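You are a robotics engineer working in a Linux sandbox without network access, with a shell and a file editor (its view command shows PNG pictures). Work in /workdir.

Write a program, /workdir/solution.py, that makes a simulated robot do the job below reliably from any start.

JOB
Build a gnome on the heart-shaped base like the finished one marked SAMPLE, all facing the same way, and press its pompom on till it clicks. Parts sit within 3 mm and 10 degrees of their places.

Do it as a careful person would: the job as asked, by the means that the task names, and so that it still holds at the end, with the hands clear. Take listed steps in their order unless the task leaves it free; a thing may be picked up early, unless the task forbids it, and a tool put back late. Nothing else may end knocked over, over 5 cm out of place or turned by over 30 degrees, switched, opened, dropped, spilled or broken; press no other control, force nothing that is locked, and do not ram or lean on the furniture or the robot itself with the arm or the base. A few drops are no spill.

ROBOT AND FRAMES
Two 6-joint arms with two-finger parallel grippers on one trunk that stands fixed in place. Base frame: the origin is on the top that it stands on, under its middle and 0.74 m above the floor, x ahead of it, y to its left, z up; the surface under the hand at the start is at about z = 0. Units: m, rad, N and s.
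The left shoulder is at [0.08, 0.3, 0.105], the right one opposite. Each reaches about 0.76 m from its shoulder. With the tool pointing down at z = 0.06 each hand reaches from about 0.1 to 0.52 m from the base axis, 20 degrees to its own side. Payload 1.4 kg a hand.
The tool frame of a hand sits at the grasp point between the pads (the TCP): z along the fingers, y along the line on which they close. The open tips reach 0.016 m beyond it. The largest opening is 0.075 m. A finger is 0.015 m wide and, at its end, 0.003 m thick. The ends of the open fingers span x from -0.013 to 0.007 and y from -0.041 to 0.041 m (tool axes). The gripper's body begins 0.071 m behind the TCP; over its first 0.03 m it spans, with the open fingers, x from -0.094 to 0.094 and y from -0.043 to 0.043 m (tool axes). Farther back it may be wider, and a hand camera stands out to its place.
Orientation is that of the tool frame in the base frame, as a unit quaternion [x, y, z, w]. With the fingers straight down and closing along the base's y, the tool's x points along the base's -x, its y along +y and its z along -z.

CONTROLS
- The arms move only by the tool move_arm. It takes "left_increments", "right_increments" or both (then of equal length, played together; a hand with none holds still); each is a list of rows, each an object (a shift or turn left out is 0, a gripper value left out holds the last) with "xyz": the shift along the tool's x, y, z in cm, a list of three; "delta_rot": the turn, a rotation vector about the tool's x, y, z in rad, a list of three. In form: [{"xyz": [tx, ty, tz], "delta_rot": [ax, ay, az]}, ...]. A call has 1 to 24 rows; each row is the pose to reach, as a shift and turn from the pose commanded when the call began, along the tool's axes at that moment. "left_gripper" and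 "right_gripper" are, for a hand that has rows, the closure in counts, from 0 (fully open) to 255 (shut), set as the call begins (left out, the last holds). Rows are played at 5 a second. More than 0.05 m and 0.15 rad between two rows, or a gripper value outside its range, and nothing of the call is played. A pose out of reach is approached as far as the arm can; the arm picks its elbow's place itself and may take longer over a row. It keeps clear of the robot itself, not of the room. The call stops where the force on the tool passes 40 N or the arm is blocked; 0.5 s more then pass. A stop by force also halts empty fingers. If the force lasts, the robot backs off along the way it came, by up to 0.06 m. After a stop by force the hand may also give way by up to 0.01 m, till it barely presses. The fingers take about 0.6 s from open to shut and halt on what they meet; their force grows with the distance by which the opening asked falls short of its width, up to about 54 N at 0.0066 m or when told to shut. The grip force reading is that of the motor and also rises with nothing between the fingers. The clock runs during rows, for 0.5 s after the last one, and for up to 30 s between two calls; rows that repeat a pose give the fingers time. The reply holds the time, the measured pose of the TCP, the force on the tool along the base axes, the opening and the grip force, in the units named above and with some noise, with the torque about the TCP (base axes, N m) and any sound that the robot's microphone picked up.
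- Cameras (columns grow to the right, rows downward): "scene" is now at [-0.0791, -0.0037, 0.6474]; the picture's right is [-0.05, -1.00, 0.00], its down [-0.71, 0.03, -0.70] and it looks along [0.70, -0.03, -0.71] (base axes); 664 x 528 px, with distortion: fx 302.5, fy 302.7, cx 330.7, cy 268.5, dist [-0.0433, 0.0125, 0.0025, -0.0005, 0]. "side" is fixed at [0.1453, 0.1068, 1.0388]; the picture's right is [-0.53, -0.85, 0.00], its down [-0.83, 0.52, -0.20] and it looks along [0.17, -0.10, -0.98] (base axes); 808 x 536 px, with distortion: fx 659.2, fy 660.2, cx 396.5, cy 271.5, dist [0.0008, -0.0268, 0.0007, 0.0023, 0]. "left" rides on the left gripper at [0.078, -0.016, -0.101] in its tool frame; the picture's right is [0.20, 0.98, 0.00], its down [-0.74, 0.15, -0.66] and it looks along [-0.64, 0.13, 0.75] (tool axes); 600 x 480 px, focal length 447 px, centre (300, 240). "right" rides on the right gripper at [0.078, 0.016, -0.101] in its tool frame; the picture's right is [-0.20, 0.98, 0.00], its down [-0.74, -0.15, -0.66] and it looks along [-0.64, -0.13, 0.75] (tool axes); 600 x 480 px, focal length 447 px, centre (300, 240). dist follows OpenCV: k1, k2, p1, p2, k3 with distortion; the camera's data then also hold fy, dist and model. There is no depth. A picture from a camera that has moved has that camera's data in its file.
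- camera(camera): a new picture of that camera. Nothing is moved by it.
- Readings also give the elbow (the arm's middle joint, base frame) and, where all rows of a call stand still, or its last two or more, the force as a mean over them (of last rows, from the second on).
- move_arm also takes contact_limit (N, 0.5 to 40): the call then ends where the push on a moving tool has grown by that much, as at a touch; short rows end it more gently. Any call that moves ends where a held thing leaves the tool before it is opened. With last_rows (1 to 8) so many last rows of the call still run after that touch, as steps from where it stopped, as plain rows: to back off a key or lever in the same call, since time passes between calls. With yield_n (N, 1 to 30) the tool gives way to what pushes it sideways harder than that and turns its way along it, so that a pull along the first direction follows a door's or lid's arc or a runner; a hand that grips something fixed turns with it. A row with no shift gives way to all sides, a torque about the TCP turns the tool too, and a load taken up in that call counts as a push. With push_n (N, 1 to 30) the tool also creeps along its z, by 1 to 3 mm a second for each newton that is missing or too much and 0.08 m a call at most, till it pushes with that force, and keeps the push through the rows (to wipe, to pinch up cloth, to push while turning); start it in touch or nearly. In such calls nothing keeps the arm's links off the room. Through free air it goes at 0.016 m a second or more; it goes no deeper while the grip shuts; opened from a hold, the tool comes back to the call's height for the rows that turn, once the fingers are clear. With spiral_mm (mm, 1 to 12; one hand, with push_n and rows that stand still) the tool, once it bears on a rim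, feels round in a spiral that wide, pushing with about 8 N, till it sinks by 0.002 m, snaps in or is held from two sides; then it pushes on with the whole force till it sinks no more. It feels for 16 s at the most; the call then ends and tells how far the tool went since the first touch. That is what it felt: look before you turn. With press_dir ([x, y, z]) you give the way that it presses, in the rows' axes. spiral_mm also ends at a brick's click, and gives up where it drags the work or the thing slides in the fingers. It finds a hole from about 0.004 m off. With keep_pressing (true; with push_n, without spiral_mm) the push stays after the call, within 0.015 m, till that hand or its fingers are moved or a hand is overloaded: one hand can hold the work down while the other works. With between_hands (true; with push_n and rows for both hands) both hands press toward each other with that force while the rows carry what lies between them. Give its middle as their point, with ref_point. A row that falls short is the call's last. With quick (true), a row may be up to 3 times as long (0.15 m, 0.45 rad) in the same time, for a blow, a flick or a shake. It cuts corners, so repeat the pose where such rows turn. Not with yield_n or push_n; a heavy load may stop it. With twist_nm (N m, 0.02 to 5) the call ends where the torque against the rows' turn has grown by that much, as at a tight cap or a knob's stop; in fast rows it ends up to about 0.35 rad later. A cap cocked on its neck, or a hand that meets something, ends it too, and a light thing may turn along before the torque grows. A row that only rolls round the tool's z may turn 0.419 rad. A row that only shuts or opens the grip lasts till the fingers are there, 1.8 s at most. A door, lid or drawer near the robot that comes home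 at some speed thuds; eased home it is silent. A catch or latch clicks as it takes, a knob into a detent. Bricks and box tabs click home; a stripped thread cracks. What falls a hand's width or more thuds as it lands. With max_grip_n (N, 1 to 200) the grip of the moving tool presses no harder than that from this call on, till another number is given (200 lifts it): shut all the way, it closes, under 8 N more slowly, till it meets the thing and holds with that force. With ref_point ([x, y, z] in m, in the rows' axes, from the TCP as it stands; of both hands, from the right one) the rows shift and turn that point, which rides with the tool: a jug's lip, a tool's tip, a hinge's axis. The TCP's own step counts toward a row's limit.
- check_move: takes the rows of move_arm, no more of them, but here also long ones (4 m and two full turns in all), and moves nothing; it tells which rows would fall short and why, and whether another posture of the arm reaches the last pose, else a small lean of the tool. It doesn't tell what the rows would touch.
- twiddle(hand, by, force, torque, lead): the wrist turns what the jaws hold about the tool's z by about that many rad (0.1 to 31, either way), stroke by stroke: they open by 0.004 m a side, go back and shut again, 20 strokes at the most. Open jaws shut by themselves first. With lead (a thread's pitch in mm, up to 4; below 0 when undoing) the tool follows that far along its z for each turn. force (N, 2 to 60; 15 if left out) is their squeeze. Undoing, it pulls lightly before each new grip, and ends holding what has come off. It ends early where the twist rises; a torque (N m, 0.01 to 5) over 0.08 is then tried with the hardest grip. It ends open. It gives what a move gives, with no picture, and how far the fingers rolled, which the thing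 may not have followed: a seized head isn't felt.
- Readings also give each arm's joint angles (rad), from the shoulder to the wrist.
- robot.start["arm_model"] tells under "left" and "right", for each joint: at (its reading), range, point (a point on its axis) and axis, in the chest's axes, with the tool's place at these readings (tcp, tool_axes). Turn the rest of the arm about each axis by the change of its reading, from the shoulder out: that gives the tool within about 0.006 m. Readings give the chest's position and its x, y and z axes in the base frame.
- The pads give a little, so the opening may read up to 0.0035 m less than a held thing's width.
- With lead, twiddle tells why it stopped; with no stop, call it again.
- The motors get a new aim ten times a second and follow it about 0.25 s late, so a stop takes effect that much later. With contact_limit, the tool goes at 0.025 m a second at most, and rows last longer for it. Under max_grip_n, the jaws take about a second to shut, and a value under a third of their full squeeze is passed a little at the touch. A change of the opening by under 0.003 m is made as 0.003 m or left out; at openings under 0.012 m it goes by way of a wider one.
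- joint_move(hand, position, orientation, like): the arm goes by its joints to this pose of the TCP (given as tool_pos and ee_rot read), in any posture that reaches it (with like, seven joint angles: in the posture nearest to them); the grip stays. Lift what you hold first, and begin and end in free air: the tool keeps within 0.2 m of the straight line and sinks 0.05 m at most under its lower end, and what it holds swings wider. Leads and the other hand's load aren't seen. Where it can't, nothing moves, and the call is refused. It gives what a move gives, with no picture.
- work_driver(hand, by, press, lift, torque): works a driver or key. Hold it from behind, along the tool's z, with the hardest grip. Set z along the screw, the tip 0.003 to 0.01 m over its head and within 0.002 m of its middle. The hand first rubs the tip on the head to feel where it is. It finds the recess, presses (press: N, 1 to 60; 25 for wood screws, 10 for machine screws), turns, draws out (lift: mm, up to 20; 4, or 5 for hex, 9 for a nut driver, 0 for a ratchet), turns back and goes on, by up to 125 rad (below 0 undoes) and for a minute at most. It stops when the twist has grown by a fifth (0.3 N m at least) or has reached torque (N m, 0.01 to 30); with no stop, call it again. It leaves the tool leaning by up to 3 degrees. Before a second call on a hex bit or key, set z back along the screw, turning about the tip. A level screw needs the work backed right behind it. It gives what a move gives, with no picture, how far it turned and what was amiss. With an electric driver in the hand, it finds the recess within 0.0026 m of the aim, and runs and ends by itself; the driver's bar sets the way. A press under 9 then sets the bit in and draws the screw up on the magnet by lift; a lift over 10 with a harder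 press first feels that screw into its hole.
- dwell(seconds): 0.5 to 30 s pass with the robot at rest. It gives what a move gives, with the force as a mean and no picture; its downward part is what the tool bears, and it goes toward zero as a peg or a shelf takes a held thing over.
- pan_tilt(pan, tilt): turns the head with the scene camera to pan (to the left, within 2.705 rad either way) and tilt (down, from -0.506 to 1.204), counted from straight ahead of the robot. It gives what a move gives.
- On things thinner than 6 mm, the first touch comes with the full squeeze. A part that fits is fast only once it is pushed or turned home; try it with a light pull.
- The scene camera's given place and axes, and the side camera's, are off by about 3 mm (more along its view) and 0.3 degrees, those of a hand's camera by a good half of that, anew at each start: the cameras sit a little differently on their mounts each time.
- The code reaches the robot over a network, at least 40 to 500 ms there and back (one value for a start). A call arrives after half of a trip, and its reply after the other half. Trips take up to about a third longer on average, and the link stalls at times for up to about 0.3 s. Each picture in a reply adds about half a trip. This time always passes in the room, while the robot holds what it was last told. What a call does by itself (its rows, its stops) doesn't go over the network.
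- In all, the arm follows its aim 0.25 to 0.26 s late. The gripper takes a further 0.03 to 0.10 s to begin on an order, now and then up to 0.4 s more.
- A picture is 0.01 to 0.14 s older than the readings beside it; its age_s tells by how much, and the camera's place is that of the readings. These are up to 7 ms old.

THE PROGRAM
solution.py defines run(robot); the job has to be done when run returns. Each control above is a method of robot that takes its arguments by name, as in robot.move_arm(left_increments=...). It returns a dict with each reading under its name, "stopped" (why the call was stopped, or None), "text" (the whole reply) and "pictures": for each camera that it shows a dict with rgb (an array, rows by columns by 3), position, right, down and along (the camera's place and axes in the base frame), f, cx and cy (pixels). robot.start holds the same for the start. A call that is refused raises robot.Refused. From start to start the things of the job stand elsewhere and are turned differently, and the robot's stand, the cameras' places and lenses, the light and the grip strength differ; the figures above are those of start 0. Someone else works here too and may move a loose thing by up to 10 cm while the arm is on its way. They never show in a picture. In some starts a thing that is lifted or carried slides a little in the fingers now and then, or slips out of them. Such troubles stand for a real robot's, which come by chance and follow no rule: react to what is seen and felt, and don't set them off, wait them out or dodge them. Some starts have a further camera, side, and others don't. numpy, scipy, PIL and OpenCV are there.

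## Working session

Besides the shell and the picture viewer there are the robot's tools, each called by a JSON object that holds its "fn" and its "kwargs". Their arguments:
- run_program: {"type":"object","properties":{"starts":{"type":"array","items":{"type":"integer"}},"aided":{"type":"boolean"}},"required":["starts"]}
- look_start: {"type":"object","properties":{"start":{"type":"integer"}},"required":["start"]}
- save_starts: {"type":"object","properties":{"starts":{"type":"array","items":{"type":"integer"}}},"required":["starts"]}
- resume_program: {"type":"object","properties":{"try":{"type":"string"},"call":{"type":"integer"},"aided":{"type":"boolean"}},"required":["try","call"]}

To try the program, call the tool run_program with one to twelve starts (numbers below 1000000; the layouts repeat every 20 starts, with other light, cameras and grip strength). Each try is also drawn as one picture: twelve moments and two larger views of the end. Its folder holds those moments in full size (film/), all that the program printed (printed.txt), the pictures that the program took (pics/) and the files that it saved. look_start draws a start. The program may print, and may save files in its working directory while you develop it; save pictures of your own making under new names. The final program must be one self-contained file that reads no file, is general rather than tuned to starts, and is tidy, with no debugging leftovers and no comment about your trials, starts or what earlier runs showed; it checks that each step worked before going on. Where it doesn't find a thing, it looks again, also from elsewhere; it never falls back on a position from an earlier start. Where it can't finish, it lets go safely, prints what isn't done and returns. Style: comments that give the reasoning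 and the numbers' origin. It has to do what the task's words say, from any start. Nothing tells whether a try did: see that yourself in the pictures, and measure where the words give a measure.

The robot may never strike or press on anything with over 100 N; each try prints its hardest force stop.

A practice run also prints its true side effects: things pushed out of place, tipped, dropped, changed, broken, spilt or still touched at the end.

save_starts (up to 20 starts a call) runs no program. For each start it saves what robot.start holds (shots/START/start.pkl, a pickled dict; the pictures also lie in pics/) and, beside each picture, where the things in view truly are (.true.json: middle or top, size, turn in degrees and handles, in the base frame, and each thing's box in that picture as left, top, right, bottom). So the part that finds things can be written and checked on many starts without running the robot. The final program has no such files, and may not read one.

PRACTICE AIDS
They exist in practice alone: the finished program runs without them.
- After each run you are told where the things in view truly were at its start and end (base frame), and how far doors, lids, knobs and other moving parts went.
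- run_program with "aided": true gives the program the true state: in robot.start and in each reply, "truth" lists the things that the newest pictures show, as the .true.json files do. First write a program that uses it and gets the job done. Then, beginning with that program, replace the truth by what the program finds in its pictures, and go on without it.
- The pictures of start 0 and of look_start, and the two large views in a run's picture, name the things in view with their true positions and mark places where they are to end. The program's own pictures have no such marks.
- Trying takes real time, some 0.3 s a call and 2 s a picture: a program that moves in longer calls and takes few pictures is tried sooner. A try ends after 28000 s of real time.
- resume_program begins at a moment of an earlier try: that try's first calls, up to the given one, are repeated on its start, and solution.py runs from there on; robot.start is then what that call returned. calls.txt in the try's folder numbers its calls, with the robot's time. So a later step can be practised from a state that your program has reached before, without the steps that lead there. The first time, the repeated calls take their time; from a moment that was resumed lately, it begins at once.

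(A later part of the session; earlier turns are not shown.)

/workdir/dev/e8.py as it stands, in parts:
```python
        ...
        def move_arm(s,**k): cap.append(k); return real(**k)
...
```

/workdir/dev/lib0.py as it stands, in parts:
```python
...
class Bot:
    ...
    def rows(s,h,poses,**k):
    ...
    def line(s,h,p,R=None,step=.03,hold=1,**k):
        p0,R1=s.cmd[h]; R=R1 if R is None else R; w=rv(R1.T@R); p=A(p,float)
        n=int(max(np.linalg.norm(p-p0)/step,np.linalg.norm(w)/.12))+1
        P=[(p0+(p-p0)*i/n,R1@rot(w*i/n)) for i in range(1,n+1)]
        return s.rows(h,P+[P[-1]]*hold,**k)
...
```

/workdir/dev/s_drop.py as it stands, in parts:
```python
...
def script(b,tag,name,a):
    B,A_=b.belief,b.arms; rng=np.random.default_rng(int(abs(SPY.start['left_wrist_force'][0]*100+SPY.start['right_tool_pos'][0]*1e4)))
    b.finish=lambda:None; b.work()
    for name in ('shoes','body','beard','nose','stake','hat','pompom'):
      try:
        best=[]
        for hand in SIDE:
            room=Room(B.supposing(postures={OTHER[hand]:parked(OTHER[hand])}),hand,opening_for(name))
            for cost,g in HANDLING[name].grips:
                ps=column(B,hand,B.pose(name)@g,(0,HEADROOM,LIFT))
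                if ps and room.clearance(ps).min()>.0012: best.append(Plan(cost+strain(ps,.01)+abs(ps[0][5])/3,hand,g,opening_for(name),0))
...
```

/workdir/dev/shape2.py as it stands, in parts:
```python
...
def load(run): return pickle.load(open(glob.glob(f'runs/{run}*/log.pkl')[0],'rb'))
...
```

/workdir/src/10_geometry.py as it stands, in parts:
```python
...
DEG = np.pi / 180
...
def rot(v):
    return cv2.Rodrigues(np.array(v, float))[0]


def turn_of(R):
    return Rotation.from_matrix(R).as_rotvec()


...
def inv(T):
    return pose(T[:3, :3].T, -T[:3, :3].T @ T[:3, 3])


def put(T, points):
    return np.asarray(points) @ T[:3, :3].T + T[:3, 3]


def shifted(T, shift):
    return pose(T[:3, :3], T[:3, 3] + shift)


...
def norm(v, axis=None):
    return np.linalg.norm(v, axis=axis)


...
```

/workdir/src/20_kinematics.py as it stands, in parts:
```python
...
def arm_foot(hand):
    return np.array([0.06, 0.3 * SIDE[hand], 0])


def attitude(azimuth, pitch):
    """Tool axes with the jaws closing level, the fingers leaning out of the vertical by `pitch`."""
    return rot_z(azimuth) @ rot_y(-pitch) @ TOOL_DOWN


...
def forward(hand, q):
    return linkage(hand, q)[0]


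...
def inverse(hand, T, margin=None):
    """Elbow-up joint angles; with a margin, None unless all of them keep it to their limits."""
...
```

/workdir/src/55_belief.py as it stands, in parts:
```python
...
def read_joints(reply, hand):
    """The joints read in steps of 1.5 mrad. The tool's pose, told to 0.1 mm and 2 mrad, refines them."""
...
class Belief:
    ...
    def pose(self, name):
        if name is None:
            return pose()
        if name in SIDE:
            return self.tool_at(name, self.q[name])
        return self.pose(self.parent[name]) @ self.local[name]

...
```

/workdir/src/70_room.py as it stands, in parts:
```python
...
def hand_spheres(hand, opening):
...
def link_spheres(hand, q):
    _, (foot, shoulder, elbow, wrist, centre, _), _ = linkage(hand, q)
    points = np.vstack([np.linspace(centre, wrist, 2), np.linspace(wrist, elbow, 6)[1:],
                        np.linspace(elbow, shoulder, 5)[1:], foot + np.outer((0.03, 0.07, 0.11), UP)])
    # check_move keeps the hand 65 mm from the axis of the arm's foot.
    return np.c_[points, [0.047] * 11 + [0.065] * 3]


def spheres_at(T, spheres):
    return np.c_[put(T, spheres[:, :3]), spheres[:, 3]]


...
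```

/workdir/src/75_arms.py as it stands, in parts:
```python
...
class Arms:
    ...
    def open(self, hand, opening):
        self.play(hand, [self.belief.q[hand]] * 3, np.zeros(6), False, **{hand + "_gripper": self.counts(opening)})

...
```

```bash
cd /workdir; sed -i 's/b.finish=lambda:None; b.work()/Builder.finish=lambda s:None; b.work()/' dev/s_drop.py; python dev/mk.py dev/s_drop.py; cat dev/rp.py; cat dev/lg.sh; cat dev/ov.py; cat dev/p.py; cat dev/t25.py | head -40
```

```text
NOOV=1
exec(open('dev/ov.py').read()); exec(open('dev/hook.py').read())
np.set_printoptions(precision=1,suppress=True,linewidth=170)
class _S: start=None; n=0; t=0; pic=None
SPY=_S()
def replay(run,call,upto,each=None):
    global BUILDER
    D=pickle.load(open(glob.glob(f'runs/{run}*/dbg.pkl')[0],'rb')); b,tag,name,a=restore(base64.b64encode(D['ckpt'][call])); BUILDER=b
    L=looks(run); M={n:(x,r) for n,x,r in D['moves']}; B=b.belief
    for n in range(call+1,upto+1):
        SPY.n=n
        if n in M:
            x,r=M[n]; h='left' if 'left_increments' in x else 'right'; B.moved(h,A([read_joints(r,h)])); B.moved(OTHER[h],[read_joints(r,OTHER[h])]); B.opening[h]=r[h+'_gripper_width']
        elif n in L and L[n]['cam']!='scene':
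            e=L[n]; SPY.pic=(n,e['data'],None); b.picture=lambda c:pic(e)
            if each: each(b,e)
            b.look(e['cam'],name,SEAT[name][0])
    return b
def shot(B,v,hand,sc=.75):
    its=[(B.model(n),B.pose(n)) for n in B.things()+['left fingers','right fingers']]
    return cv2.resize(draw(v,B.pose(hand+' camera'),its,flip=hand!='scene'),(int(600*sc),int(480*sc)),interpolation=cv2.INTER_AREA)
def relook(run,n):
    global BUILDER
    e=looks(run)[n]; b,tag,w,_=restore(base64.b64encode(e['before'])); BUILDER=b; v=pic(e); SPY.n=n; SPY.pic=(n,e['data'],None); b.picture=lambda c:v
    b.look(e['cam'],*w); return b,v,e
#!/bin/bash
# lg.sh run from to [grep -v pattern]: compact log
awk -v a=$2 -v b=$3 '$1>=a && $1<=b' runs/$1*/log.txt | grep -v "${4:-@@}" | sed 's/ w [0-9.]* //; s/F \[[^]]*\]//; s/err \[[^]]*\]//; s/rightF:[^ ]* //;s/leftF:[^ ]* //; s/ z [0-9.-]* / /; s/ at \[[^]]*\]//; s/[a-z]*B:[^ ]* //g; s/sample:[^ ]* //; s/:0\./:./g; s/  */ /g; s/\[ /[/g' | cut -c1-150
# ov.py run cols scale n[:x:y:half] ... : overlays of the belief on the pictures
exec(open('dev/shape2.py').read())
import sys
def looks(run):
    d=sorted(glob.glob(f'runs/{run}*'))[0]; D=pickle.load(open(d+'/dbg.pkl','rb')); out={}
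    files=[f for f in sorted(glob.glob(d+'/pics/*.png'),key=lambda f:int(f.split('/')[-1].split('_')[0])) if '/000_' not in f]
    ns=D.get('pics',[e['n'] for e in D['looks']]); by=dict(zip(ns[::-1],files[::-1]))
    for e in D['looks']: e['file']=by[e['n']]; out[e['n']]=e
    return out
def pic(e): return Picture({**e['data'],'rgb':cv2.imread(e['file'])[...,::-1]})
def mods(e): return {n:(MODELS[n] if n in MODELS else hand_model(round(e['opening'][n.split()[0]],4)),T) for n,T in e['poses'].items()}
if __name__=='__main__' and 'NOOV' not in globals():
    L=looks(sys.argv[1]); ims=[]; sc=float(sys.argv[3])
    for a in sys.argv[4:]:
        raw=a.endswith('r'); a=a.rstrip('r').split(':'); e=L[int(a[0])]; v=pic(e); z=2 if len(a)==1 else 4
        im=draw(v,e['eye'],[] if raw else list(mods(e).values()),z=z,flip=e['cam']!='scene')
        if len(a)>1:
            c=v.project(e['eye'],put(e['poses'][a[1]],A([0,0,float(a[2])*MM]))); c=(v.size-1-c if e['cam']!='scene' else c)*z; h=int(a[3])*z
            im=cv2.getRectSubPix(im,(int(2.5*h),2*h),(float(c[0]),float(c[1])))
        im=cv2.resize(im,(int(600*sc),int(480*sc)),interpolation=cv2.INTER_AREA); cv2.putText(im,a[0]+e['cam'][0],(3,14),0,.5,(0,255,255),1); ims.append(im)
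    tile(ims,int(sys.argv[2]))
import re
def sub(f,a,b,n=1):
    s=open(f).read(); assert s.count(a)>=1,(f,a); assert n==0 or s.count(a)==n,(f,a,s.count(a)); open(f,'w').write(s.replace(a,b))
def between(f,a,b,new):
    s=open(f).read(); i=s.index(a); j=s.index(b,i) if b else len(s); open(f,'w').write(s[:i]+new+s[j:])
NOMAIN2=1
exec(open('dev/t18.py').read())
def world(s):
    st=pickle.load(open(f'shots/{s}/start.pkl','rb')); tr={}
    for f in glob.glob(f'shots/{s}/pics/*.true.json'): tr.update({o['name']:o for o in json.load(open(f))['things']})
    if s<10:
        for e in load(f'007_start{s+20}'): tr={**truth(e),**tr}
    B=Belief(st)
    for h in SIDE: B.q[h]=parked(h)
    for n in ('base','sample','beard board','hat board'):
        if n=='beard board' and NAMES[n] not in tr: return None
        o=tr[NAMES[n]]; T=tpose(n,o); T[2,3]=0; B.place(n,None,T,sigmas(1,1))
    for n,(b,p) in STOCK.items(): B.place(n,b,offset(p),sigmas(1,1))
    if NAMES['nose'] in tr:
        c=tr[NAMES['nose']]['centre']
        if c[2]<.016: B.place('nose',None,standing(c[0],c[1],0),sigmas(1,1))
    return B,st
def describe(B,n,p):
    if p is None: return f'{n}: NONE'
    R=p.grip[:3,:3]; return '%s:%s c%.1f a%.0f p%.0f'%(n,p.hand[0],p.cost,wrap(np.arctan2(R[1,2],R[0,2])-np.pi/2)/DEG,np.arccos(-R[2,2])/DEG)
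if 'NOMAIN3' not in globals():
  for s in range(20):
    W=world(s)
    if W is None: print(s,'?'); continue
    B,st=W; t=time.time(); out=[]; T=B.pose('base'); final=standing(*T[:3,3],yaw_of(B.pose('sample')))
    d=T[:3,3]-arm_foot('left'); friendly=standing(*T[:3,3],np.arctan2(d[1],d[0])-np.pi/2+.3)
    for n in SEAT:
        B.local['base']=friendly if n in ('shoes','body','beard','nose') else final
        p=plan_for(B,n); out.append(describe(B,n,p))
        if n in ('shoes','beard'): out[-1]+='/%.1f'%(getattr(plan_for(B.supposing({'base':final}),n),'cost',9))
        B.place(n,SEAT[n][0],offset(SEAT[n][1]),sigmas(1,1))
    print(s,'%.0fs'%(time.time()-t),*out)
```

{"fn": "run_program", "kwargs": {"starts": [2], "aided": true}}

```text
start 2: the program ran to its end; ended at 51 s after 22 calls; force stops 0; side effects: none; picture: runs/031_start2/film.png
truly, at the start (base frame, m): gnome base middle [0.307, -0.056, 0.064], turned -55.0 degrees; gnome shoe block middle [0.247, 0.355, 0.023], turned -90.0 degrees; gnome body middle [0.345, 0.265, 0.043], turned -90.0 degrees; gnome beard middle [0.345, 0.355, 0.052], turned -90.0 degrees; gnome nose middle [0.488, 0.102, 0.013], turned -131.0 degrees; gnome hat middle [0.311, -0.402, 0.075], turned -100.0 degrees; heart stake middle [0.347, -0.306, 0.054], turned -100.0 degrees; pink pompom middle [0.225, -0.311, 0.04], turned -100.0 degrees; beard board middle [0.295, 0.31, 0.041], turned -90.0 degrees; hat board middle [0.266, -0.338, 0.014], turned -100.0 degrees; sample gnome middle [0.54, -0.18, 0.121], turned -80.0 degrees
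truly, at the end (base frame, m): gnome base middle [0.307, -0.056, 0.064], turned -55.0 degrees; gnome shoe block middle [0.247, 0.355, 0.023], turned -90.0 degrees; gnome body middle [0.345, 0.265, 0.043], turned -90.0 degrees; gnome beard middle [0.345, 0.355, 0.052], turned -90.0 degrees; gnome nose middle [0.488, 0.102, 0.013], turned -131.0 degrees; gnome hat middle [0.311, -0.402, 0.075], turned -100.0 degrees; heart stake middle [0.347, -0.306, 0.054], turned -100.0 degrees; pink pompom middle [0.225, -0.311, 0.04], turned -100.0 degrees; beard board middle [0.295, 0.31, 0.041], turned -90.0 degrees; hat board middle [0.266, -0.338, 0.014], turned -100.0 degrees; sample gnome middle [0.54, -0.18, 0.121], turned -80.0 degrees
 20   45 TROUBLE the left arm met something
 22   51 TROUBLE the left arm met something
 22   51 Traceback "solution.py", line 1316, in rise | self.glide(hand, shifted(self.belief.tool_at(hand, self.goal[hand]), height * UP), pace, free) | self.follow(hand, [nudged(start, twist * (k + 1) / count) for k in range(count)], free) | File "solution.py", line 1306, in follow | self.play(hand, [q.clip(JOINT_MIN + 0.015, JOINT_MAX - 0.015) for q in postures], free=free) | File "solution.py", line 1279, in play | raise Trouble(f"the {hand} arm met something") | <run_path>.Trouble: the left arm met something |
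```

```bash
cd /workdir; cat runs/031_start2/log.txt | cut -c1-230; python - <<'E'
import pickle,numpy as np
np.set_printoptions(precision=3,suppress=True,linewidth=200)
D=pickle.load(open('runs/031_start2/dbg.pkl','rb'))
for n,a,r in D['moves'][-4:]:
    print(n,len(a['left_increments']) if 'left_increments' in a else 'R',r['left_joint angles'],r.get('goal'),r['left_tool_pos'],r['left_wrist_force'],r['left_elbow'])
E
tail -12 runs/031_start2/calls.txt | cut -c1-250
```

```text
  1    3   move l 11 at [225 360 222] err [4.6 0.7 2.0] F [1.0, -1.6, 1.1] w 75.0 
  2    6   move r 13 at [ 241 -440  211] err [ 0.4 -0.8  0.7] F [1.9, 0.4, 1.3] w 75.0 
  4    8 survey wall 0.659 beardB:0.62/152/0 hatB:0.83/120/0 base:0.81/149/0 sample:0.72/123/1 nose:X base:306,-54,0/-55 sample:537,-178,0/-80 beardB:297,313,0/-90 hatB:265,-334,0/-100 shoes:263,358,15/-90 body:347,268,15/-90 bear
  5   16   move l 14 at [230 342  71] err [-4.1 -0.2 -2.2] F [0.3, 0.1, 0.3] w 75.0 
  6   16 look l  leftF:0.86/88/2 beardB:0.76/178/1 shoes:0.76/326/0 body:0.70/161/2 beard:0.79/92/0 
  7   21   move r 9 at [ 234 -302  105] err [ 1.5 -1.0 -1.2] F [0.9, -0.4, 0.3] w 75.0 
  8   21 look r  rightF:0.94/87/2 hatB:0.76/149/1 stake:0.61/139/3 hat:0.58/71/2 pompom:0.88/145/2 
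 10   30   move r 25 at [ 408 -234  128] err [-2.2 -1.7 -1.3] F [-2.4, -1.4, -0.4] w 75.0 
 11   30 look r  rightF:0.94/87/0 sample:0.64/215/4 
 11   30 == take shoes left cost 0.9 az 0 pitch 28 turn 0
 12   35   move r 18 at [ 241 -437  211] err [-0.7  0.1  1.9] F [0.9, 1.2, -2.0] w 75.0 
 13   37   move l 3 at [219 372 101] err [ 1.4 -1.2  1.0] F [1.1, -0.2, -2.3] w 75.0 
 14   37 look l  leftF:0.92/88/0 shoes:0.75/322/0 beardB:0.84/130/2 beard:0.75/178/1 body:0.78/82/0 
 15   40   move l 8 at [260 358  76] err [-0.3  0.4  0.1] F [0.7, 0.7, -0.3] w 72.0 
 16   40 look l  leftF:0.89/88/0 shoes:0.73/240/3 beard:0.72/183/0 beardB:0.86/128/1 body:0.54/101/3 
 17   42   move l 3 at [260 357  60] err [-0.8  1.1  4.5] F [0.8, -0.9, 1.5] w 72.0 
 18   42 look l  leftF:0.91/88/0 shoes:0.73/285/3 beardB:0.85/125/0 beard:0.60/95/0 body:0.57/67/1 
 20   45 TROUBLE the left arm met something
 22   51 TROUBLE the left arm met something
 22   51 Traceback "solution.py", line 1316, in rise | self.glide(hand, shifted(self.belief.tool_at(hand, self.goal[hand]), height * UP), pace, free) | self.follow(hand, [nudged(start, twist * (k + 1) / count) for k in range(count
19 3 [-0.325, -0.496, 0.0, 2.48, 0.735, 1.41, -0.339] None [0.2568, 0.3535, 0.0574] [0.3, 0.4, 0.8] [-0.04, 0.266, 0.3368]
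20 3 [-0.321, -0.499, 0.0, 2.44, 0.784, 1.412, -0.349] None [0.2568, 0.3531, 0.0674] [0.4, 0.4, -1.6] [-0.041, 0.2661, 0.3371]
21 12 [-0.305, -0.382, 0.0, 1.7, 1.386, 1.415, -0.344] None [0.2617, 0.3522, 0.2338] [-1.1, -0.4, -2.3] [-0.0149, 0.2762, 0.3501]
22 12 [-0.312, -0.513, 0.0, 2.435, 0.796, 1.412, -0.349] None [0.256, 0.3513, 0.0707] [-1.2, -2.5, -0.4] [-0.044, 0.2659, 0.3352]
11 29.8 s camera
12 34.8 s move_arm
13 37.1 s move_arm
14 37.2 s camera
15 40.0 s move_arm
16 40.1 s camera
17 41.9 s move_arm
18 42.0 s camera
19 43.4 s move_arm
20 44.6 s move_arm
21 47.6 s move_arm
22 50.6 s move_arm
```

```bash
cd /workdir; cat > dev/t26.py <<'E'
exec(open('dev/rp.py').read())
np.set_printoptions(precision=3,suppress=True,linewidth=200)
D=pickle.load(open(glob.glob(f'runs/{sys.argv[1]}*/dbg.pkl')[0],'rb'))
h=sys.argv[2]; q=read_joints(D['start'],h); T=forward(h,q)
for n,a,r in D['moves']:
    if h+'_increments' in a:
        x=a[h+'_increments'][-1]; T=T@pose(rot(x['delta_rot']),np.array(x['xyz'])/100)
        c=inverse(h,T); q=read_joints(r,h)
        if n>=int(sys.argv[3]) and n<=int(sys.argv[4]): print(n,len(a[h+'_increments']),'cmd',c,'q-cmd',q-c,'pos',T[:3,3],r['stopped'])
E
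python dev/t26.py 031 left 0 30
```

```text
1 12 cmd [-0.381 -0.582  1.874  1.343  1.529 -0.074] q-cmd [ 0.014  0.010 -0.014 -0.003  0.012  0.015] pos [0.221 0.361 0.219] None
5 15 cmd [-0.433 -0.545  2.443  0.977  1.153 -0.949] q-cmd [-0.003 -0.003 -0.005  0.009  0.010  0.007] pos [0.232 0.341 0.070] None
13 4 cmd [-0.601 -0.579  2.327  1.117  1.173 -0.926] q-cmd [ 0.016  0.006  0.010 -0.011 -0.000  0.005] pos [0.216 0.368 0.103] None
15 9 cmd [-0.317 -0.511  2.436  0.788  1.414 -0.325] q-cmd [-0.001 -0.000 -0.012  0.009 -0.002 -0.003] pos [0.257 0.352 0.070] None
17 4 cmd [-0.323 -0.495  2.511  0.700  1.410 -0.343] q-cmd [-0.002 -0.001 -0.031  0.035 -0.000  0.004] pos [0.256 0.353 0.050] None
19 3 cmd [-0.330 -0.480  2.572  0.623  1.410 -0.330] q-cmd [ 0.005 -0.016 -0.092  0.112 -0.000 -0.009] pos [0.255 0.354 0.033] None
20 3 cmd [-0.323 -0.495  2.511  0.700  1.410 -0.343] q-cmd [ 0.002 -0.004 -0.071  0.083  0.001 -0.006] pos [0.256 0.353 0.050] None
21 12 cmd [-0.317 -0.413  1.798  1.326  1.413 -0.341] q-cmd [ 0.010  0.031 -0.098  0.061  0.002 -0.003] pos [0.260 0.353 0.215] None
22 12 cmd [-0.323 -0.495  2.511  0.700  1.410 -0.343] q-cmd [ 0.011 -0.018 -0.076  0.096  0.002 -0.006] pos [0.256 0.353 0.050] None
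```

```bash
cd /workdir; ls runs/031_start2; grep -l check_move dev/*.py; cat > solution.py <<'E'
def run(robot):
    print(robot.start['text'][:900])
    r=robot.check_move(left_increments=[{'xyz':[0,0,1]},{'xyz':[1,0,2]},{'xyz':[2,0,3]}]); print(r)
    r=robot.move_arm(left_increments=[{'xyz':[0,0,0.5]},{'xyz':[1,0,1.5]},{'xyz':[1,0,1.5]}]); print(r['text'][:700]); print([k for k in r if not k.startswith(('left','right'))])
E
```

```text
calls.txt
dbg.pkl
film
film.png
log.txt
pics
printed.txt
solution.py
dev/e10.py
```

{"fn": "resume_program", "kwargs": {"try": "031_start2", "call": 17, "aided": true}}

```text
start 2: the program ran to its end; ended at 43 s after 2 calls; force stops 0; side effects: none; picture: runs/032_start2/film.png
truly, at the start (base frame, m): gnome base middle [0.307, -0.056, 0.064], turned -55.0 degrees; gnome shoe block middle [0.247, 0.355, 0.023], turned -90.0 degrees; gnome body middle [0.345, 0.265, 0.043], turned -90.0 degrees; gnome beard middle [0.345, 0.355, 0.052], turned -90.0 degrees; gnome nose middle [0.488, 0.102, 0.013], turned -131.0 degrees; gnome hat middle [0.311, -0.402, 0.075], turned -100.0 degrees; heart stake middle [0.347, -0.306, 0.054], turned -100.0 degrees; pink pompom middle [0.225, -0.311, 0.04], turned -100.0 degrees; beard board middle [0.295, 0.31, 0.041], turned -90.0 degrees; hat board middle [0.266, -0.338, 0.014], turned -100.0 degrees; sample gnome middle [0.54, -0.18, 0.121], turned -80.0 degrees
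truly, at the end (base frame, m): gnome base middle [0.307, -0.056, 0.064], turned -55.0 degrees; gnome shoe block middle [0.247, 0.355, 0.023], turned -90.0 degrees; gnome body middle [0.345, 0.265, 0.043], turned -90.0 degrees; gnome beard middle [0.345, 0.355, 0.052], turned -90.0 degrees; gnome nose middle [0.488, 0.102, 0.013], turned -131.0 degrees; gnome hat middle [0.311, -0.402, 0.075], turned -100.0 degrees; heart stake middle [0.347, -0.306, 0.054], turned -100.0 degrees; pink pompom middle [0.225, -0.311, 0.04], turned -100.0 degrees; beard board middle [0.295, 0.31, 0.041], turned -90.0 degrees; hat board middle [0.266, -0.338, 0.014], turned -100.0 degrees; sample gnome middle [0.54, -0.18, 0.121], turned -80.0 degrees
st pose from here; it does with the tool turned by [-0.227, 0.017, -0.122] rad about the base axes)", 'truth': [{'name': 'gnome base', 'centre': [0.307, -0.056, 0.064], 'size': [0.17, 0.154, 0.128], 'yaw': -55.0, 'tilt': 0, 'foot_top_z': [0.0, 0.128]}, {'name': 'gnome shoe block', 'centre': [0.247, 0.355, 0.023], 'size': [0.056, 0.067, 0.016], 'yaw': -90.0, 'tilt': 0, 'foot_top_z': [0.015, 0.031]}, {'name': 'gnome body', 'centre': [0.345, 0.265, 0.043], 'size': [0.055, 0.055, 0.055], 'yaw': -90.0, 'tilt': 0, 'foot_top_z': [0.015, 0.07]}, {'name': 'gnome beard', 'centre': [0.345, 0.355, 0.052], 'size': [0.045, 0.065, 0.059], 'yaw': -90.0, 'tilt': 0, 'foot_top_z': [0.022, 0.081]}, {'name': 'gnome nose', 'centre': [0.488, 0.102, 0.013], 'size': [0.019, 0.019, 0.025], 'yaw': -131.0, 'tilt': 0, 'foot_top_z': [0.0, 0.025]}, {'name': 'gnome hat', 'centre': [0.311, -0.402, 0.075], 'size': [0.047, 0.047, 0.094], 'yaw': -100.0, 'tilt': 0, 'foot_top_z': [0.028, 0.122]}, {'name': 'heart stake', 'centre': [0.347, -0.306, 0.054], 'size': [0.054, 0.005, 0.102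], 'yaw': -100.0, 'tilt': 0, 'foot_top_z': [0.003, 0.105]}, {'name': 'pink pompom', 'centre': [0.225, -0.311, 0.04], 'size': [0.025, 0.025, 0.024], 'yaw': -100.0, 'tilt': 0, 'foot_top_z': [0.028, 0.052]}, {'name': 'beard board', 'centre': [0.295, 0.31, 0.041], 'size': [0.19, 0.2, 0.081], 'yaw': -90.0, 'tilt': 0, 'foot_top_z': [0.0, 0.081]}, {'name': 'hat board', 'centre': [0.266, -0.338, 0.014], 'size': [0.19, 0.2, 0.028], 'yaw': -100.0, 'tilt': 0, 'foot_top_z': [0.0, 0.028]}, {'name': 'sample gnome', 'centre': [0.54, -0.18, 0.121], 'size': [0.19, 0.17, 0.242], 'yaw': -80.0, 'tilt': 0, 'foot_top_z': [0.0, 0.242]}], 'pictures': {}}
clock: 43.0
left_tool_pos: [0.2586, 0.3539, 0.0516]
left_ee_rot: [0.025, 0.974, -0.006, 0.224]
left_wrist_force: [-0.3, 0.2, 1.5]
left_ft_torque: [-0.03, 0.05, -0.01]
left_gripper_width: 0.072
left_grasp_force: 0.0
left_joint angles: [-0.323, -0.485, 0.0, 2.498, 0.703, 1.41, -0.339]
left_elbow: [-0.038, 0.2669, 0.3391]
left hand out of reach, approached as far as the arm can: row 2 (row 2: the arm would meet the robot's body; short by 0.013 m and 0.0 rad)
right_tool_pos: [0.2392, -0.4398, 0.2125]
right_ee_rot: [0.309, 0.918, -0.079, 0.235]
right_wrist_force: [0.6, 0.1, -2.1]
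right_ft_torque: [-0.01, 0.0, 0.04]
right_gripper_width: 0.075
right_grasp_force: 0.0
right_joint angles: [-0.665, -0.
['stopped', 'text', 'clock', 'chest position', 'chest axes', 'head pan, tilt', 'truth', 'pictures']
```

```bash
cd /workdir; head -c 1500 runs/032_start2/printed.txt; echo; cat dev/e10.py | head -30
```

```text
clock: 41.9
left_tool_pos: [0.2568, 0.3534, 0.0577]
left_ee_rot: [0.024, 0.974, -0.006, 0.223]
left_wrist_force: [0.1, -1.3, 1.0]
left_ft_torque: [-0.04, 0.08, 0.05]
left_gripper_width: 0.072
left_grasp_force: 0.0
left_joint angles: [-0.325, -0.496, 0.0, 2.48, 0.735, 1.41, -0.339]
left_elbow: [-0.0401, 0.266, 0.337]
left hand out of reach, approached as far as the arm can: row 3 (row 3: the arm would meet the robot's body; short by 0.005 m and 0.0 rad)
right_tool_pos: [0.2392, -0.4398, 0.2124]
right_ee_rot: [0.309, 0.918, -0.079, 0.235]
right_wrist_force: [0.6, 0.4, -1.8]
right_ft_torque: [-0.01, -0.03, 0.04]
right_gripper_width: 0.075
right_grasp_force: 0.0
right_joint angles: [-0.665, -0.398, 0.0, 1.819, 1.222, 1.564, -0.014]
right_elbow: [-0.0051, -0.2491, 0.3478]
left joints allow a turn about the tool's z of: [1.745, 0.0]
chest position: [-0.0001, 0.0001, 0.105]
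chest axes: [[1.0, 0
{'stopped': None, 'text': "left hand would fall short: row 2, 3 (row 2: the arm would meet the robot's body; short by 0.009 m and 0.0 rad; no clear posture reaches the last pose from here; it does with the tool turned by [-0.227, 0.017, -0.122] rad about the base axes)", 'left hand would fall short': "row 2, 3 (row 2: the arm would meet the robot's body; short by 0.009 m and 0.0 rad; no clear posture reaches the last pose from here; it does with the tool turned by [-0.227, 0.017, -0.122] rad about the base axes)", 'truth': [{'name': 'gnome base', 'centre': [0.307, -0.056, 0.064], 'size': [0.1
import pickle
def run(robot):
    B=Belief(robot.start); h='left'; base=read_pose(robot.start,h); out=[]
    for r in (.16,.18,.20,.22,.25):
      for pitch in (10,20,30,40,50):
        for az in (-30,-15,0,15,30):
            R=attitude(az*DEG,pitch*DEG); T=pose(R,np.array([.06+r,.3,.028])-R@[0,0,.009]); rows=[]
            for U in (shifted(T,.05*UP),T):
                row=inv(base)@U; rows.append({"xyz": (100 * row[:3, 3]).tolist(), "delta_rot": turn_of(row[:3, :3]).tolist()})
            t=robot.check_move(left_increments=rows)['text']
            q=inverse(h,T); out.append((r,pitch,az,q,t))
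    pickle.dump(out,open('out.pkl','wb'))
```

```bash
cd /workdir; cat > dev/e11.py <<'E'
import pickle
def run(robot):
    h='left'; base=forward(h,read_joints(robot.start,h)); out=[]
    for z in (.02,.06,.12,.2):
      for pitch in (0,15,28,42,56,75):
        for az in (-50,-25,0,25,50):
            R=attitude(az*DEG,pitch*DEG); rows=[]; Ts=[pose(R,(.06+r,.3,z)) for r in np.linspace(.33,.10,24)]
            for U in Ts:
                row=inv(base)@U; rows.append({"xyz": (100 * row[:3, 3]).tolist(), "delta_rot": turn_of(row[:3, :3]).tolist()})
            t=robot.check_move(left_increments=rows)['text']
            out.append((z,pitch,az,Ts,t))
    pickle.dump(out,open('out.pkl','wb'))
E
cat src/[0-8]*.py dev/e11.py > solution.py
```

```text
(no output)
```

{"fn": "run_program", "kwargs": {"starts": [2], "aided": true}}

```text
start 2: the program ran to its end; ended at 10 s after 120 calls; force stops 0; side effects: none; picture: runs/033_start2/film.png
truly, at the start (base frame, m): gnome base middle [0.307, -0.056, 0.064], turned -55.0 degrees; gnome shoe block middle [0.247, 0.355, 0.023], turned -90.0 degrees; gnome body middle [0.345, 0.265, 0.043], turned -90.0 degrees; gnome beard middle [0.345, 0.355, 0.052], turned -90.0 degrees; gnome nose middle [0.488, 0.102, 0.013], turned -131.0 degrees; gnome hat middle [0.311, -0.402, 0.075], turned -100.0 degrees; heart stake middle [0.347, -0.306, 0.054], turned -100.0 degrees; pink pompom middle [0.225, -0.311, 0.04], turned -100.0 degrees; beard board middle [0.295, 0.31, 0.041], turned -90.0 degrees; hat board middle [0.266, -0.338, 0.014], turned -100.0 degrees; sample gnome middle [0.54, -0.18, 0.121], turned -80.0 degrees
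truly, at the end (base frame, m): gnome base middle [0.307, -0.056, 0.064], turned -55.0 degrees; gnome shoe block middle [0.247, 0.355, 0.023], turned -90.0 degrees; gnome body middle [0.345, 0.265, 0.043], turned -90.0 degrees; gnome beard middle [0.345, 0.355, 0.052], turned -90.0 degrees; gnome nose middle [0.488, 0.102, 0.013], turned -131.0 degrees; gnome hat middle [0.311, -0.402, 0.075], turned -100.0 degrees; heart stake middle [0.347, -0.306, 0.054], turned -100.0 degrees; pink pompom middle [0.225, -0.311, 0.04], turned -100.0 degrees; beard board middle [0.295, 0.31, 0.041], turned -90.0 degrees; hat board middle [0.266, -0.338, 0.014], turned -100.0 degrees; sample gnome middle [0.54, -0.18, 0.121], turned -80.0 degrees
```

```bash
cd /workdir; cat > dev/t27.py <<'E'
exec(open('dev/rp.py').read())
import re
O=pickle.load(open('runs/033_start2/out.pkl','rb')); line={}; BD=[]
print(set(re.sub(r'[\d.\-]+','N',re.sub(r'row [\d, ]+','row ',t))[:150] for *_,t in O))
for z,p,az,Ts,t in O:
    m=re.search(r'\(row (\d+): ([^;]*); short by ([\d.]+) m',t)
    s='  -    '
    if m:
        k=int(m[1])-1; d=float(m[3]); r=Ts[k][0,3]-.06+d; s='%3.0f%s   '%(r*1000,'b' if 'body' in m[2] else 'j' if 'joint' in m[2] else '?')
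        if 'body' in m[2] and k>0: BD.append((z,p,az,shifted(Ts[k],[d,0,0])))
    line[(z,p)]=line.get((z,p),'')+s
for k,v in line.items(): print(k,v)
pickle.dump(BD,open('dev/bd.pkl','wb'))
E
python dev/t27.py
```

```text
{"left hand would fall short: row (row : the arm would meet the robot's body; short by N m and N rad; no clear posture reaches the last pose from here; ", "left hand would fall short: row (row : the arm would meet the robot's body; short by N m and N rad; no clear posture reaches the last pose from here)", 'left hand would fall short: row (row : joint N at its end (N is at the shoulder); short by N m and N rad; no clear posture reaches the last pose from ', 'every row is in reach'}
(0.02, 0) 118b   161b   165b   117b   108b   
(0.02, 15) 122b   186b   195b   136b   124b   
(0.02, 28) 126b   190b   205b   131b   131b   
(0.02, 42) 156b   182b   191b   178b   129b   
(0.02, 56) 138b   171b   204b   170b   134b   
(0.02, 75) 198j   288j   321j   289j   198j   
(0.06, 0) 110b   145b   146b     -    109b   
(0.06, 15) 125b   171b   182b     -    122b   
(0.06, 28) 136b   196b   211b   132b   132b   
(0.06, 42) 142b   202b   220b   146b   142b   
(0.06, 56) 157b   183b   195b   182b   145b   
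(0.06, 75) 198j   195b   297j   196b   198j   
(0.12, 0)   -      -      -      -      -    
(0.12, 15)   -      -    105b     -      -    
(0.12, 28)   -    132b   159b     -      -    
(0.12, 42) 118j   180b   206b     -    119j   
(0.12, 56) 148j   210b   222b   154b   148j   
(0.12, 75) 198j   191b   203j   166b   198j   
(0.2, 0) 375j   378j   378j   377j   374j   
(0.2, 15) 177j   139j   129j   139j   177j   
(0.2, 28) 154j   106j     -    107j   154j   
(0.2, 42) 164j   116j     -    117j   164j   
(0.2, 56) 186j   140j     -    140j   186j   
(0.2, 75) 219j   177b   195b   168j   219j   
```

```bash
cd /workdir; cat > dev/t28.py <<'E'
exec(open('dev/rp.py').read())
BD=pickle.load(open('dev/bd.pkl','rb'))
for z,p,az,T in BD:
    q=inverse('left',T); H=spheres_at(T,hand_spheres('left',.075)); H=H[H[:,3]>.01]; L=link_spheres('left',q)
    D=cdist(H[:,:3],L[-7:,:3])-H[:,3:]-L[-7:,3]; i,j=np.unravel_index(D.argmin(),D.shape)
    cam=put(T,[.08,-.016,-.106])-arm_foot('left')
    if az in(-25,0) or D.min()>0 : print('%.2f %2d %3d gap %5.1f hand %s link %d  cam r %.0f z %.0f'%(z,p,az,D.min()*1000,np.round(put(inv(T),H[i,:3])*1000).astype(int),j,norm(cam[:2])*1000,cam[2]*1000))
E
python dev/t28.py
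```

```text
0.02  0 -25 gap  -2.5 hand [  80  -16 -106] link 6  cam r 84 z 126
0.02  0   0 gap  -0.0 hand [  80  -16 -106] link 6  cam r 86 z 126
0.02 15 -25 gap   1.0 hand [  80  -16 -106] link 3  cam r 89 z 102
0.02 15   0 gap   2.2 hand [  80  -16 -106] link 3  cam r 92 z 102
0.02 28 -25 gap  -5.2 hand [  80  -16 -106] link 5  cam r 83 z 76
0.02 28   0 gap  -1.7 hand [  80  -16 -106] link 5  cam r 86 z 76
0.02 42 -25 gap -16.3 hand [  80  -16 -106] link 4  cam r 70 z 45
0.02 42   0 gap -23.5 hand [  80  -16 -106] link 4  cam r 63 z 45
0.02 42  25 gap   9.5 hand [  80  -16 -106] link 4  cam r 96 z 45
0.02 56 -25 gap -25.1 hand [  80  -16 -106] link 4  cam r 61 z 13
0.02 56   0 gap -12.9 hand [  80  -16 -106] link 4  cam r 73 z 13
0.06  0 -25 gap  -1.4 hand [  80  -16 -106] link 2  cam r 69 z 166
0.06  0   0 gap  -3.1 hand [  80  -16 -106] link 2  cam r 68 z 166
0.06 15 -25 gap  -6.2 hand [  80  -16 -106] link 6  cam r 75 z 142
0.06 15   0 gap  -2.9 hand [  80  -16 -106] link 6  cam r 79 z 142
0.06 28 -25 gap   0.2 hand [  80  -16 -106] link 3  cam r 88 z 116
0.06 28   0 gap   3.2 hand [  80  -16 -106] link 3  cam r 92 z 116
0.06 42 -25 gap   0.4 hand [  80  -16 -106] link 5  cam r 87 z 85
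0.06 42   0 gap   4.1 hand [  80  -16 -106] link 3  cam r 91 z 85
0.06 56 -25 gap -16.2 hand [  80  -16 -106] link 5  cam r 70 z 53
0.06 56   0 gap -21.4 hand [  80  -16 -106] link 5  cam r 64 z 53
0.06 56  25 gap  11.8 hand [  80  -16 -106] link 5  cam r 98 z 53
0.06 75 -25 gap -11.1 hand [ -44    0 -166] link 6  cam r 85 z 10
0.12 15   0 gap -13.5 hand [  80  -16 -106] link 2  cam r 16 z 202
0.12 28 -25 gap -10.9 hand [  80  -16 -106] link 6  cam r 40 z 176
0.12 28   0 gap  -9.9 hand [  80  -16 -106] link 6  cam r 42 z 176
0.12 42 -25 gap -11.0 hand [  80  -16 -106] link 6  cam r 68 z 145
0.12 42   0 gap  -3.0 hand [  80  -16 -106] link 6  cam r 77 z 145
0.12 56 -25 gap   3.3 hand [  80  -16 -106] link 3  cam r 93 z 113
0.12 56   0 gap   1.7 hand [  80  -16 -106] link 3  cam r 91 z 113
0.12 75 -25 gap  -6.2 hand [  80  -16 -106] link 5  cam r 82 z 70
0.12 75  25 gap   0.3 hand [ 10  54 -73] link 6  cam r 90 z 70
0.20 75 -25 gap  -7.6 hand [  80  -16 -106] link 6  cam r 70 z 150
0.20 75   0 gap  -4.1 hand [  80  -16 -106] link 6  cam r 74 z 150
```

```bash
cd /workdir; python - <<'E'
import pickle,glob,collections
C=collections.Counter()
for f in sorted(glob.glob('runs/02[6-9]*/dbg.pkl')+glob.glob('runs/031*/dbg.pkl')):
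    D=pickle.load(open(f,'rb'))
    for n,a,r in D['moves']:
        for k in r:
            C[k]+=1
            if 'reach' in k: print(f[5:16],n,len(a.get('left_increments',a.get('right_increments'))),k[:5],r[k][:110])
print({k:v for k,v in C.items() if v<3000})
E
```

```text
027_start14 379 13 right row 11 (row 11: the arm would meet the other arm; short by 0.006 m and 0.017 rad)
027_start14 395 18 right row 12 (row 12: the arm would meet the other arm; short by 0.003 m and 0.0 rad)
031_start2/ 17 4 left  row 3 (row 3: the arm would meet the robot's body; short by 0.005 m and 0.0 rad)
031_start2/ 19 3 left  row 1 (row 1: the arm would meet the robot's body; short by 0.008 m and 0.017 rad)
{"left joints allow a turn about the tool's z of": 2939, "right joints allow a turn about the tool's z of": 2979, 'left_mean force': 570, 'right_mean force': 570, 'heard': 29, 'right hand out of reach, approached as far as the arm can': 2, 'stopped in row 6 (left hand)': 1, 'stopped in row 16 (left hand)': 1, 'stopped in row 9 (right hand)': 1, 'left hand out of reach, approached as far as the arm can': 2}
```

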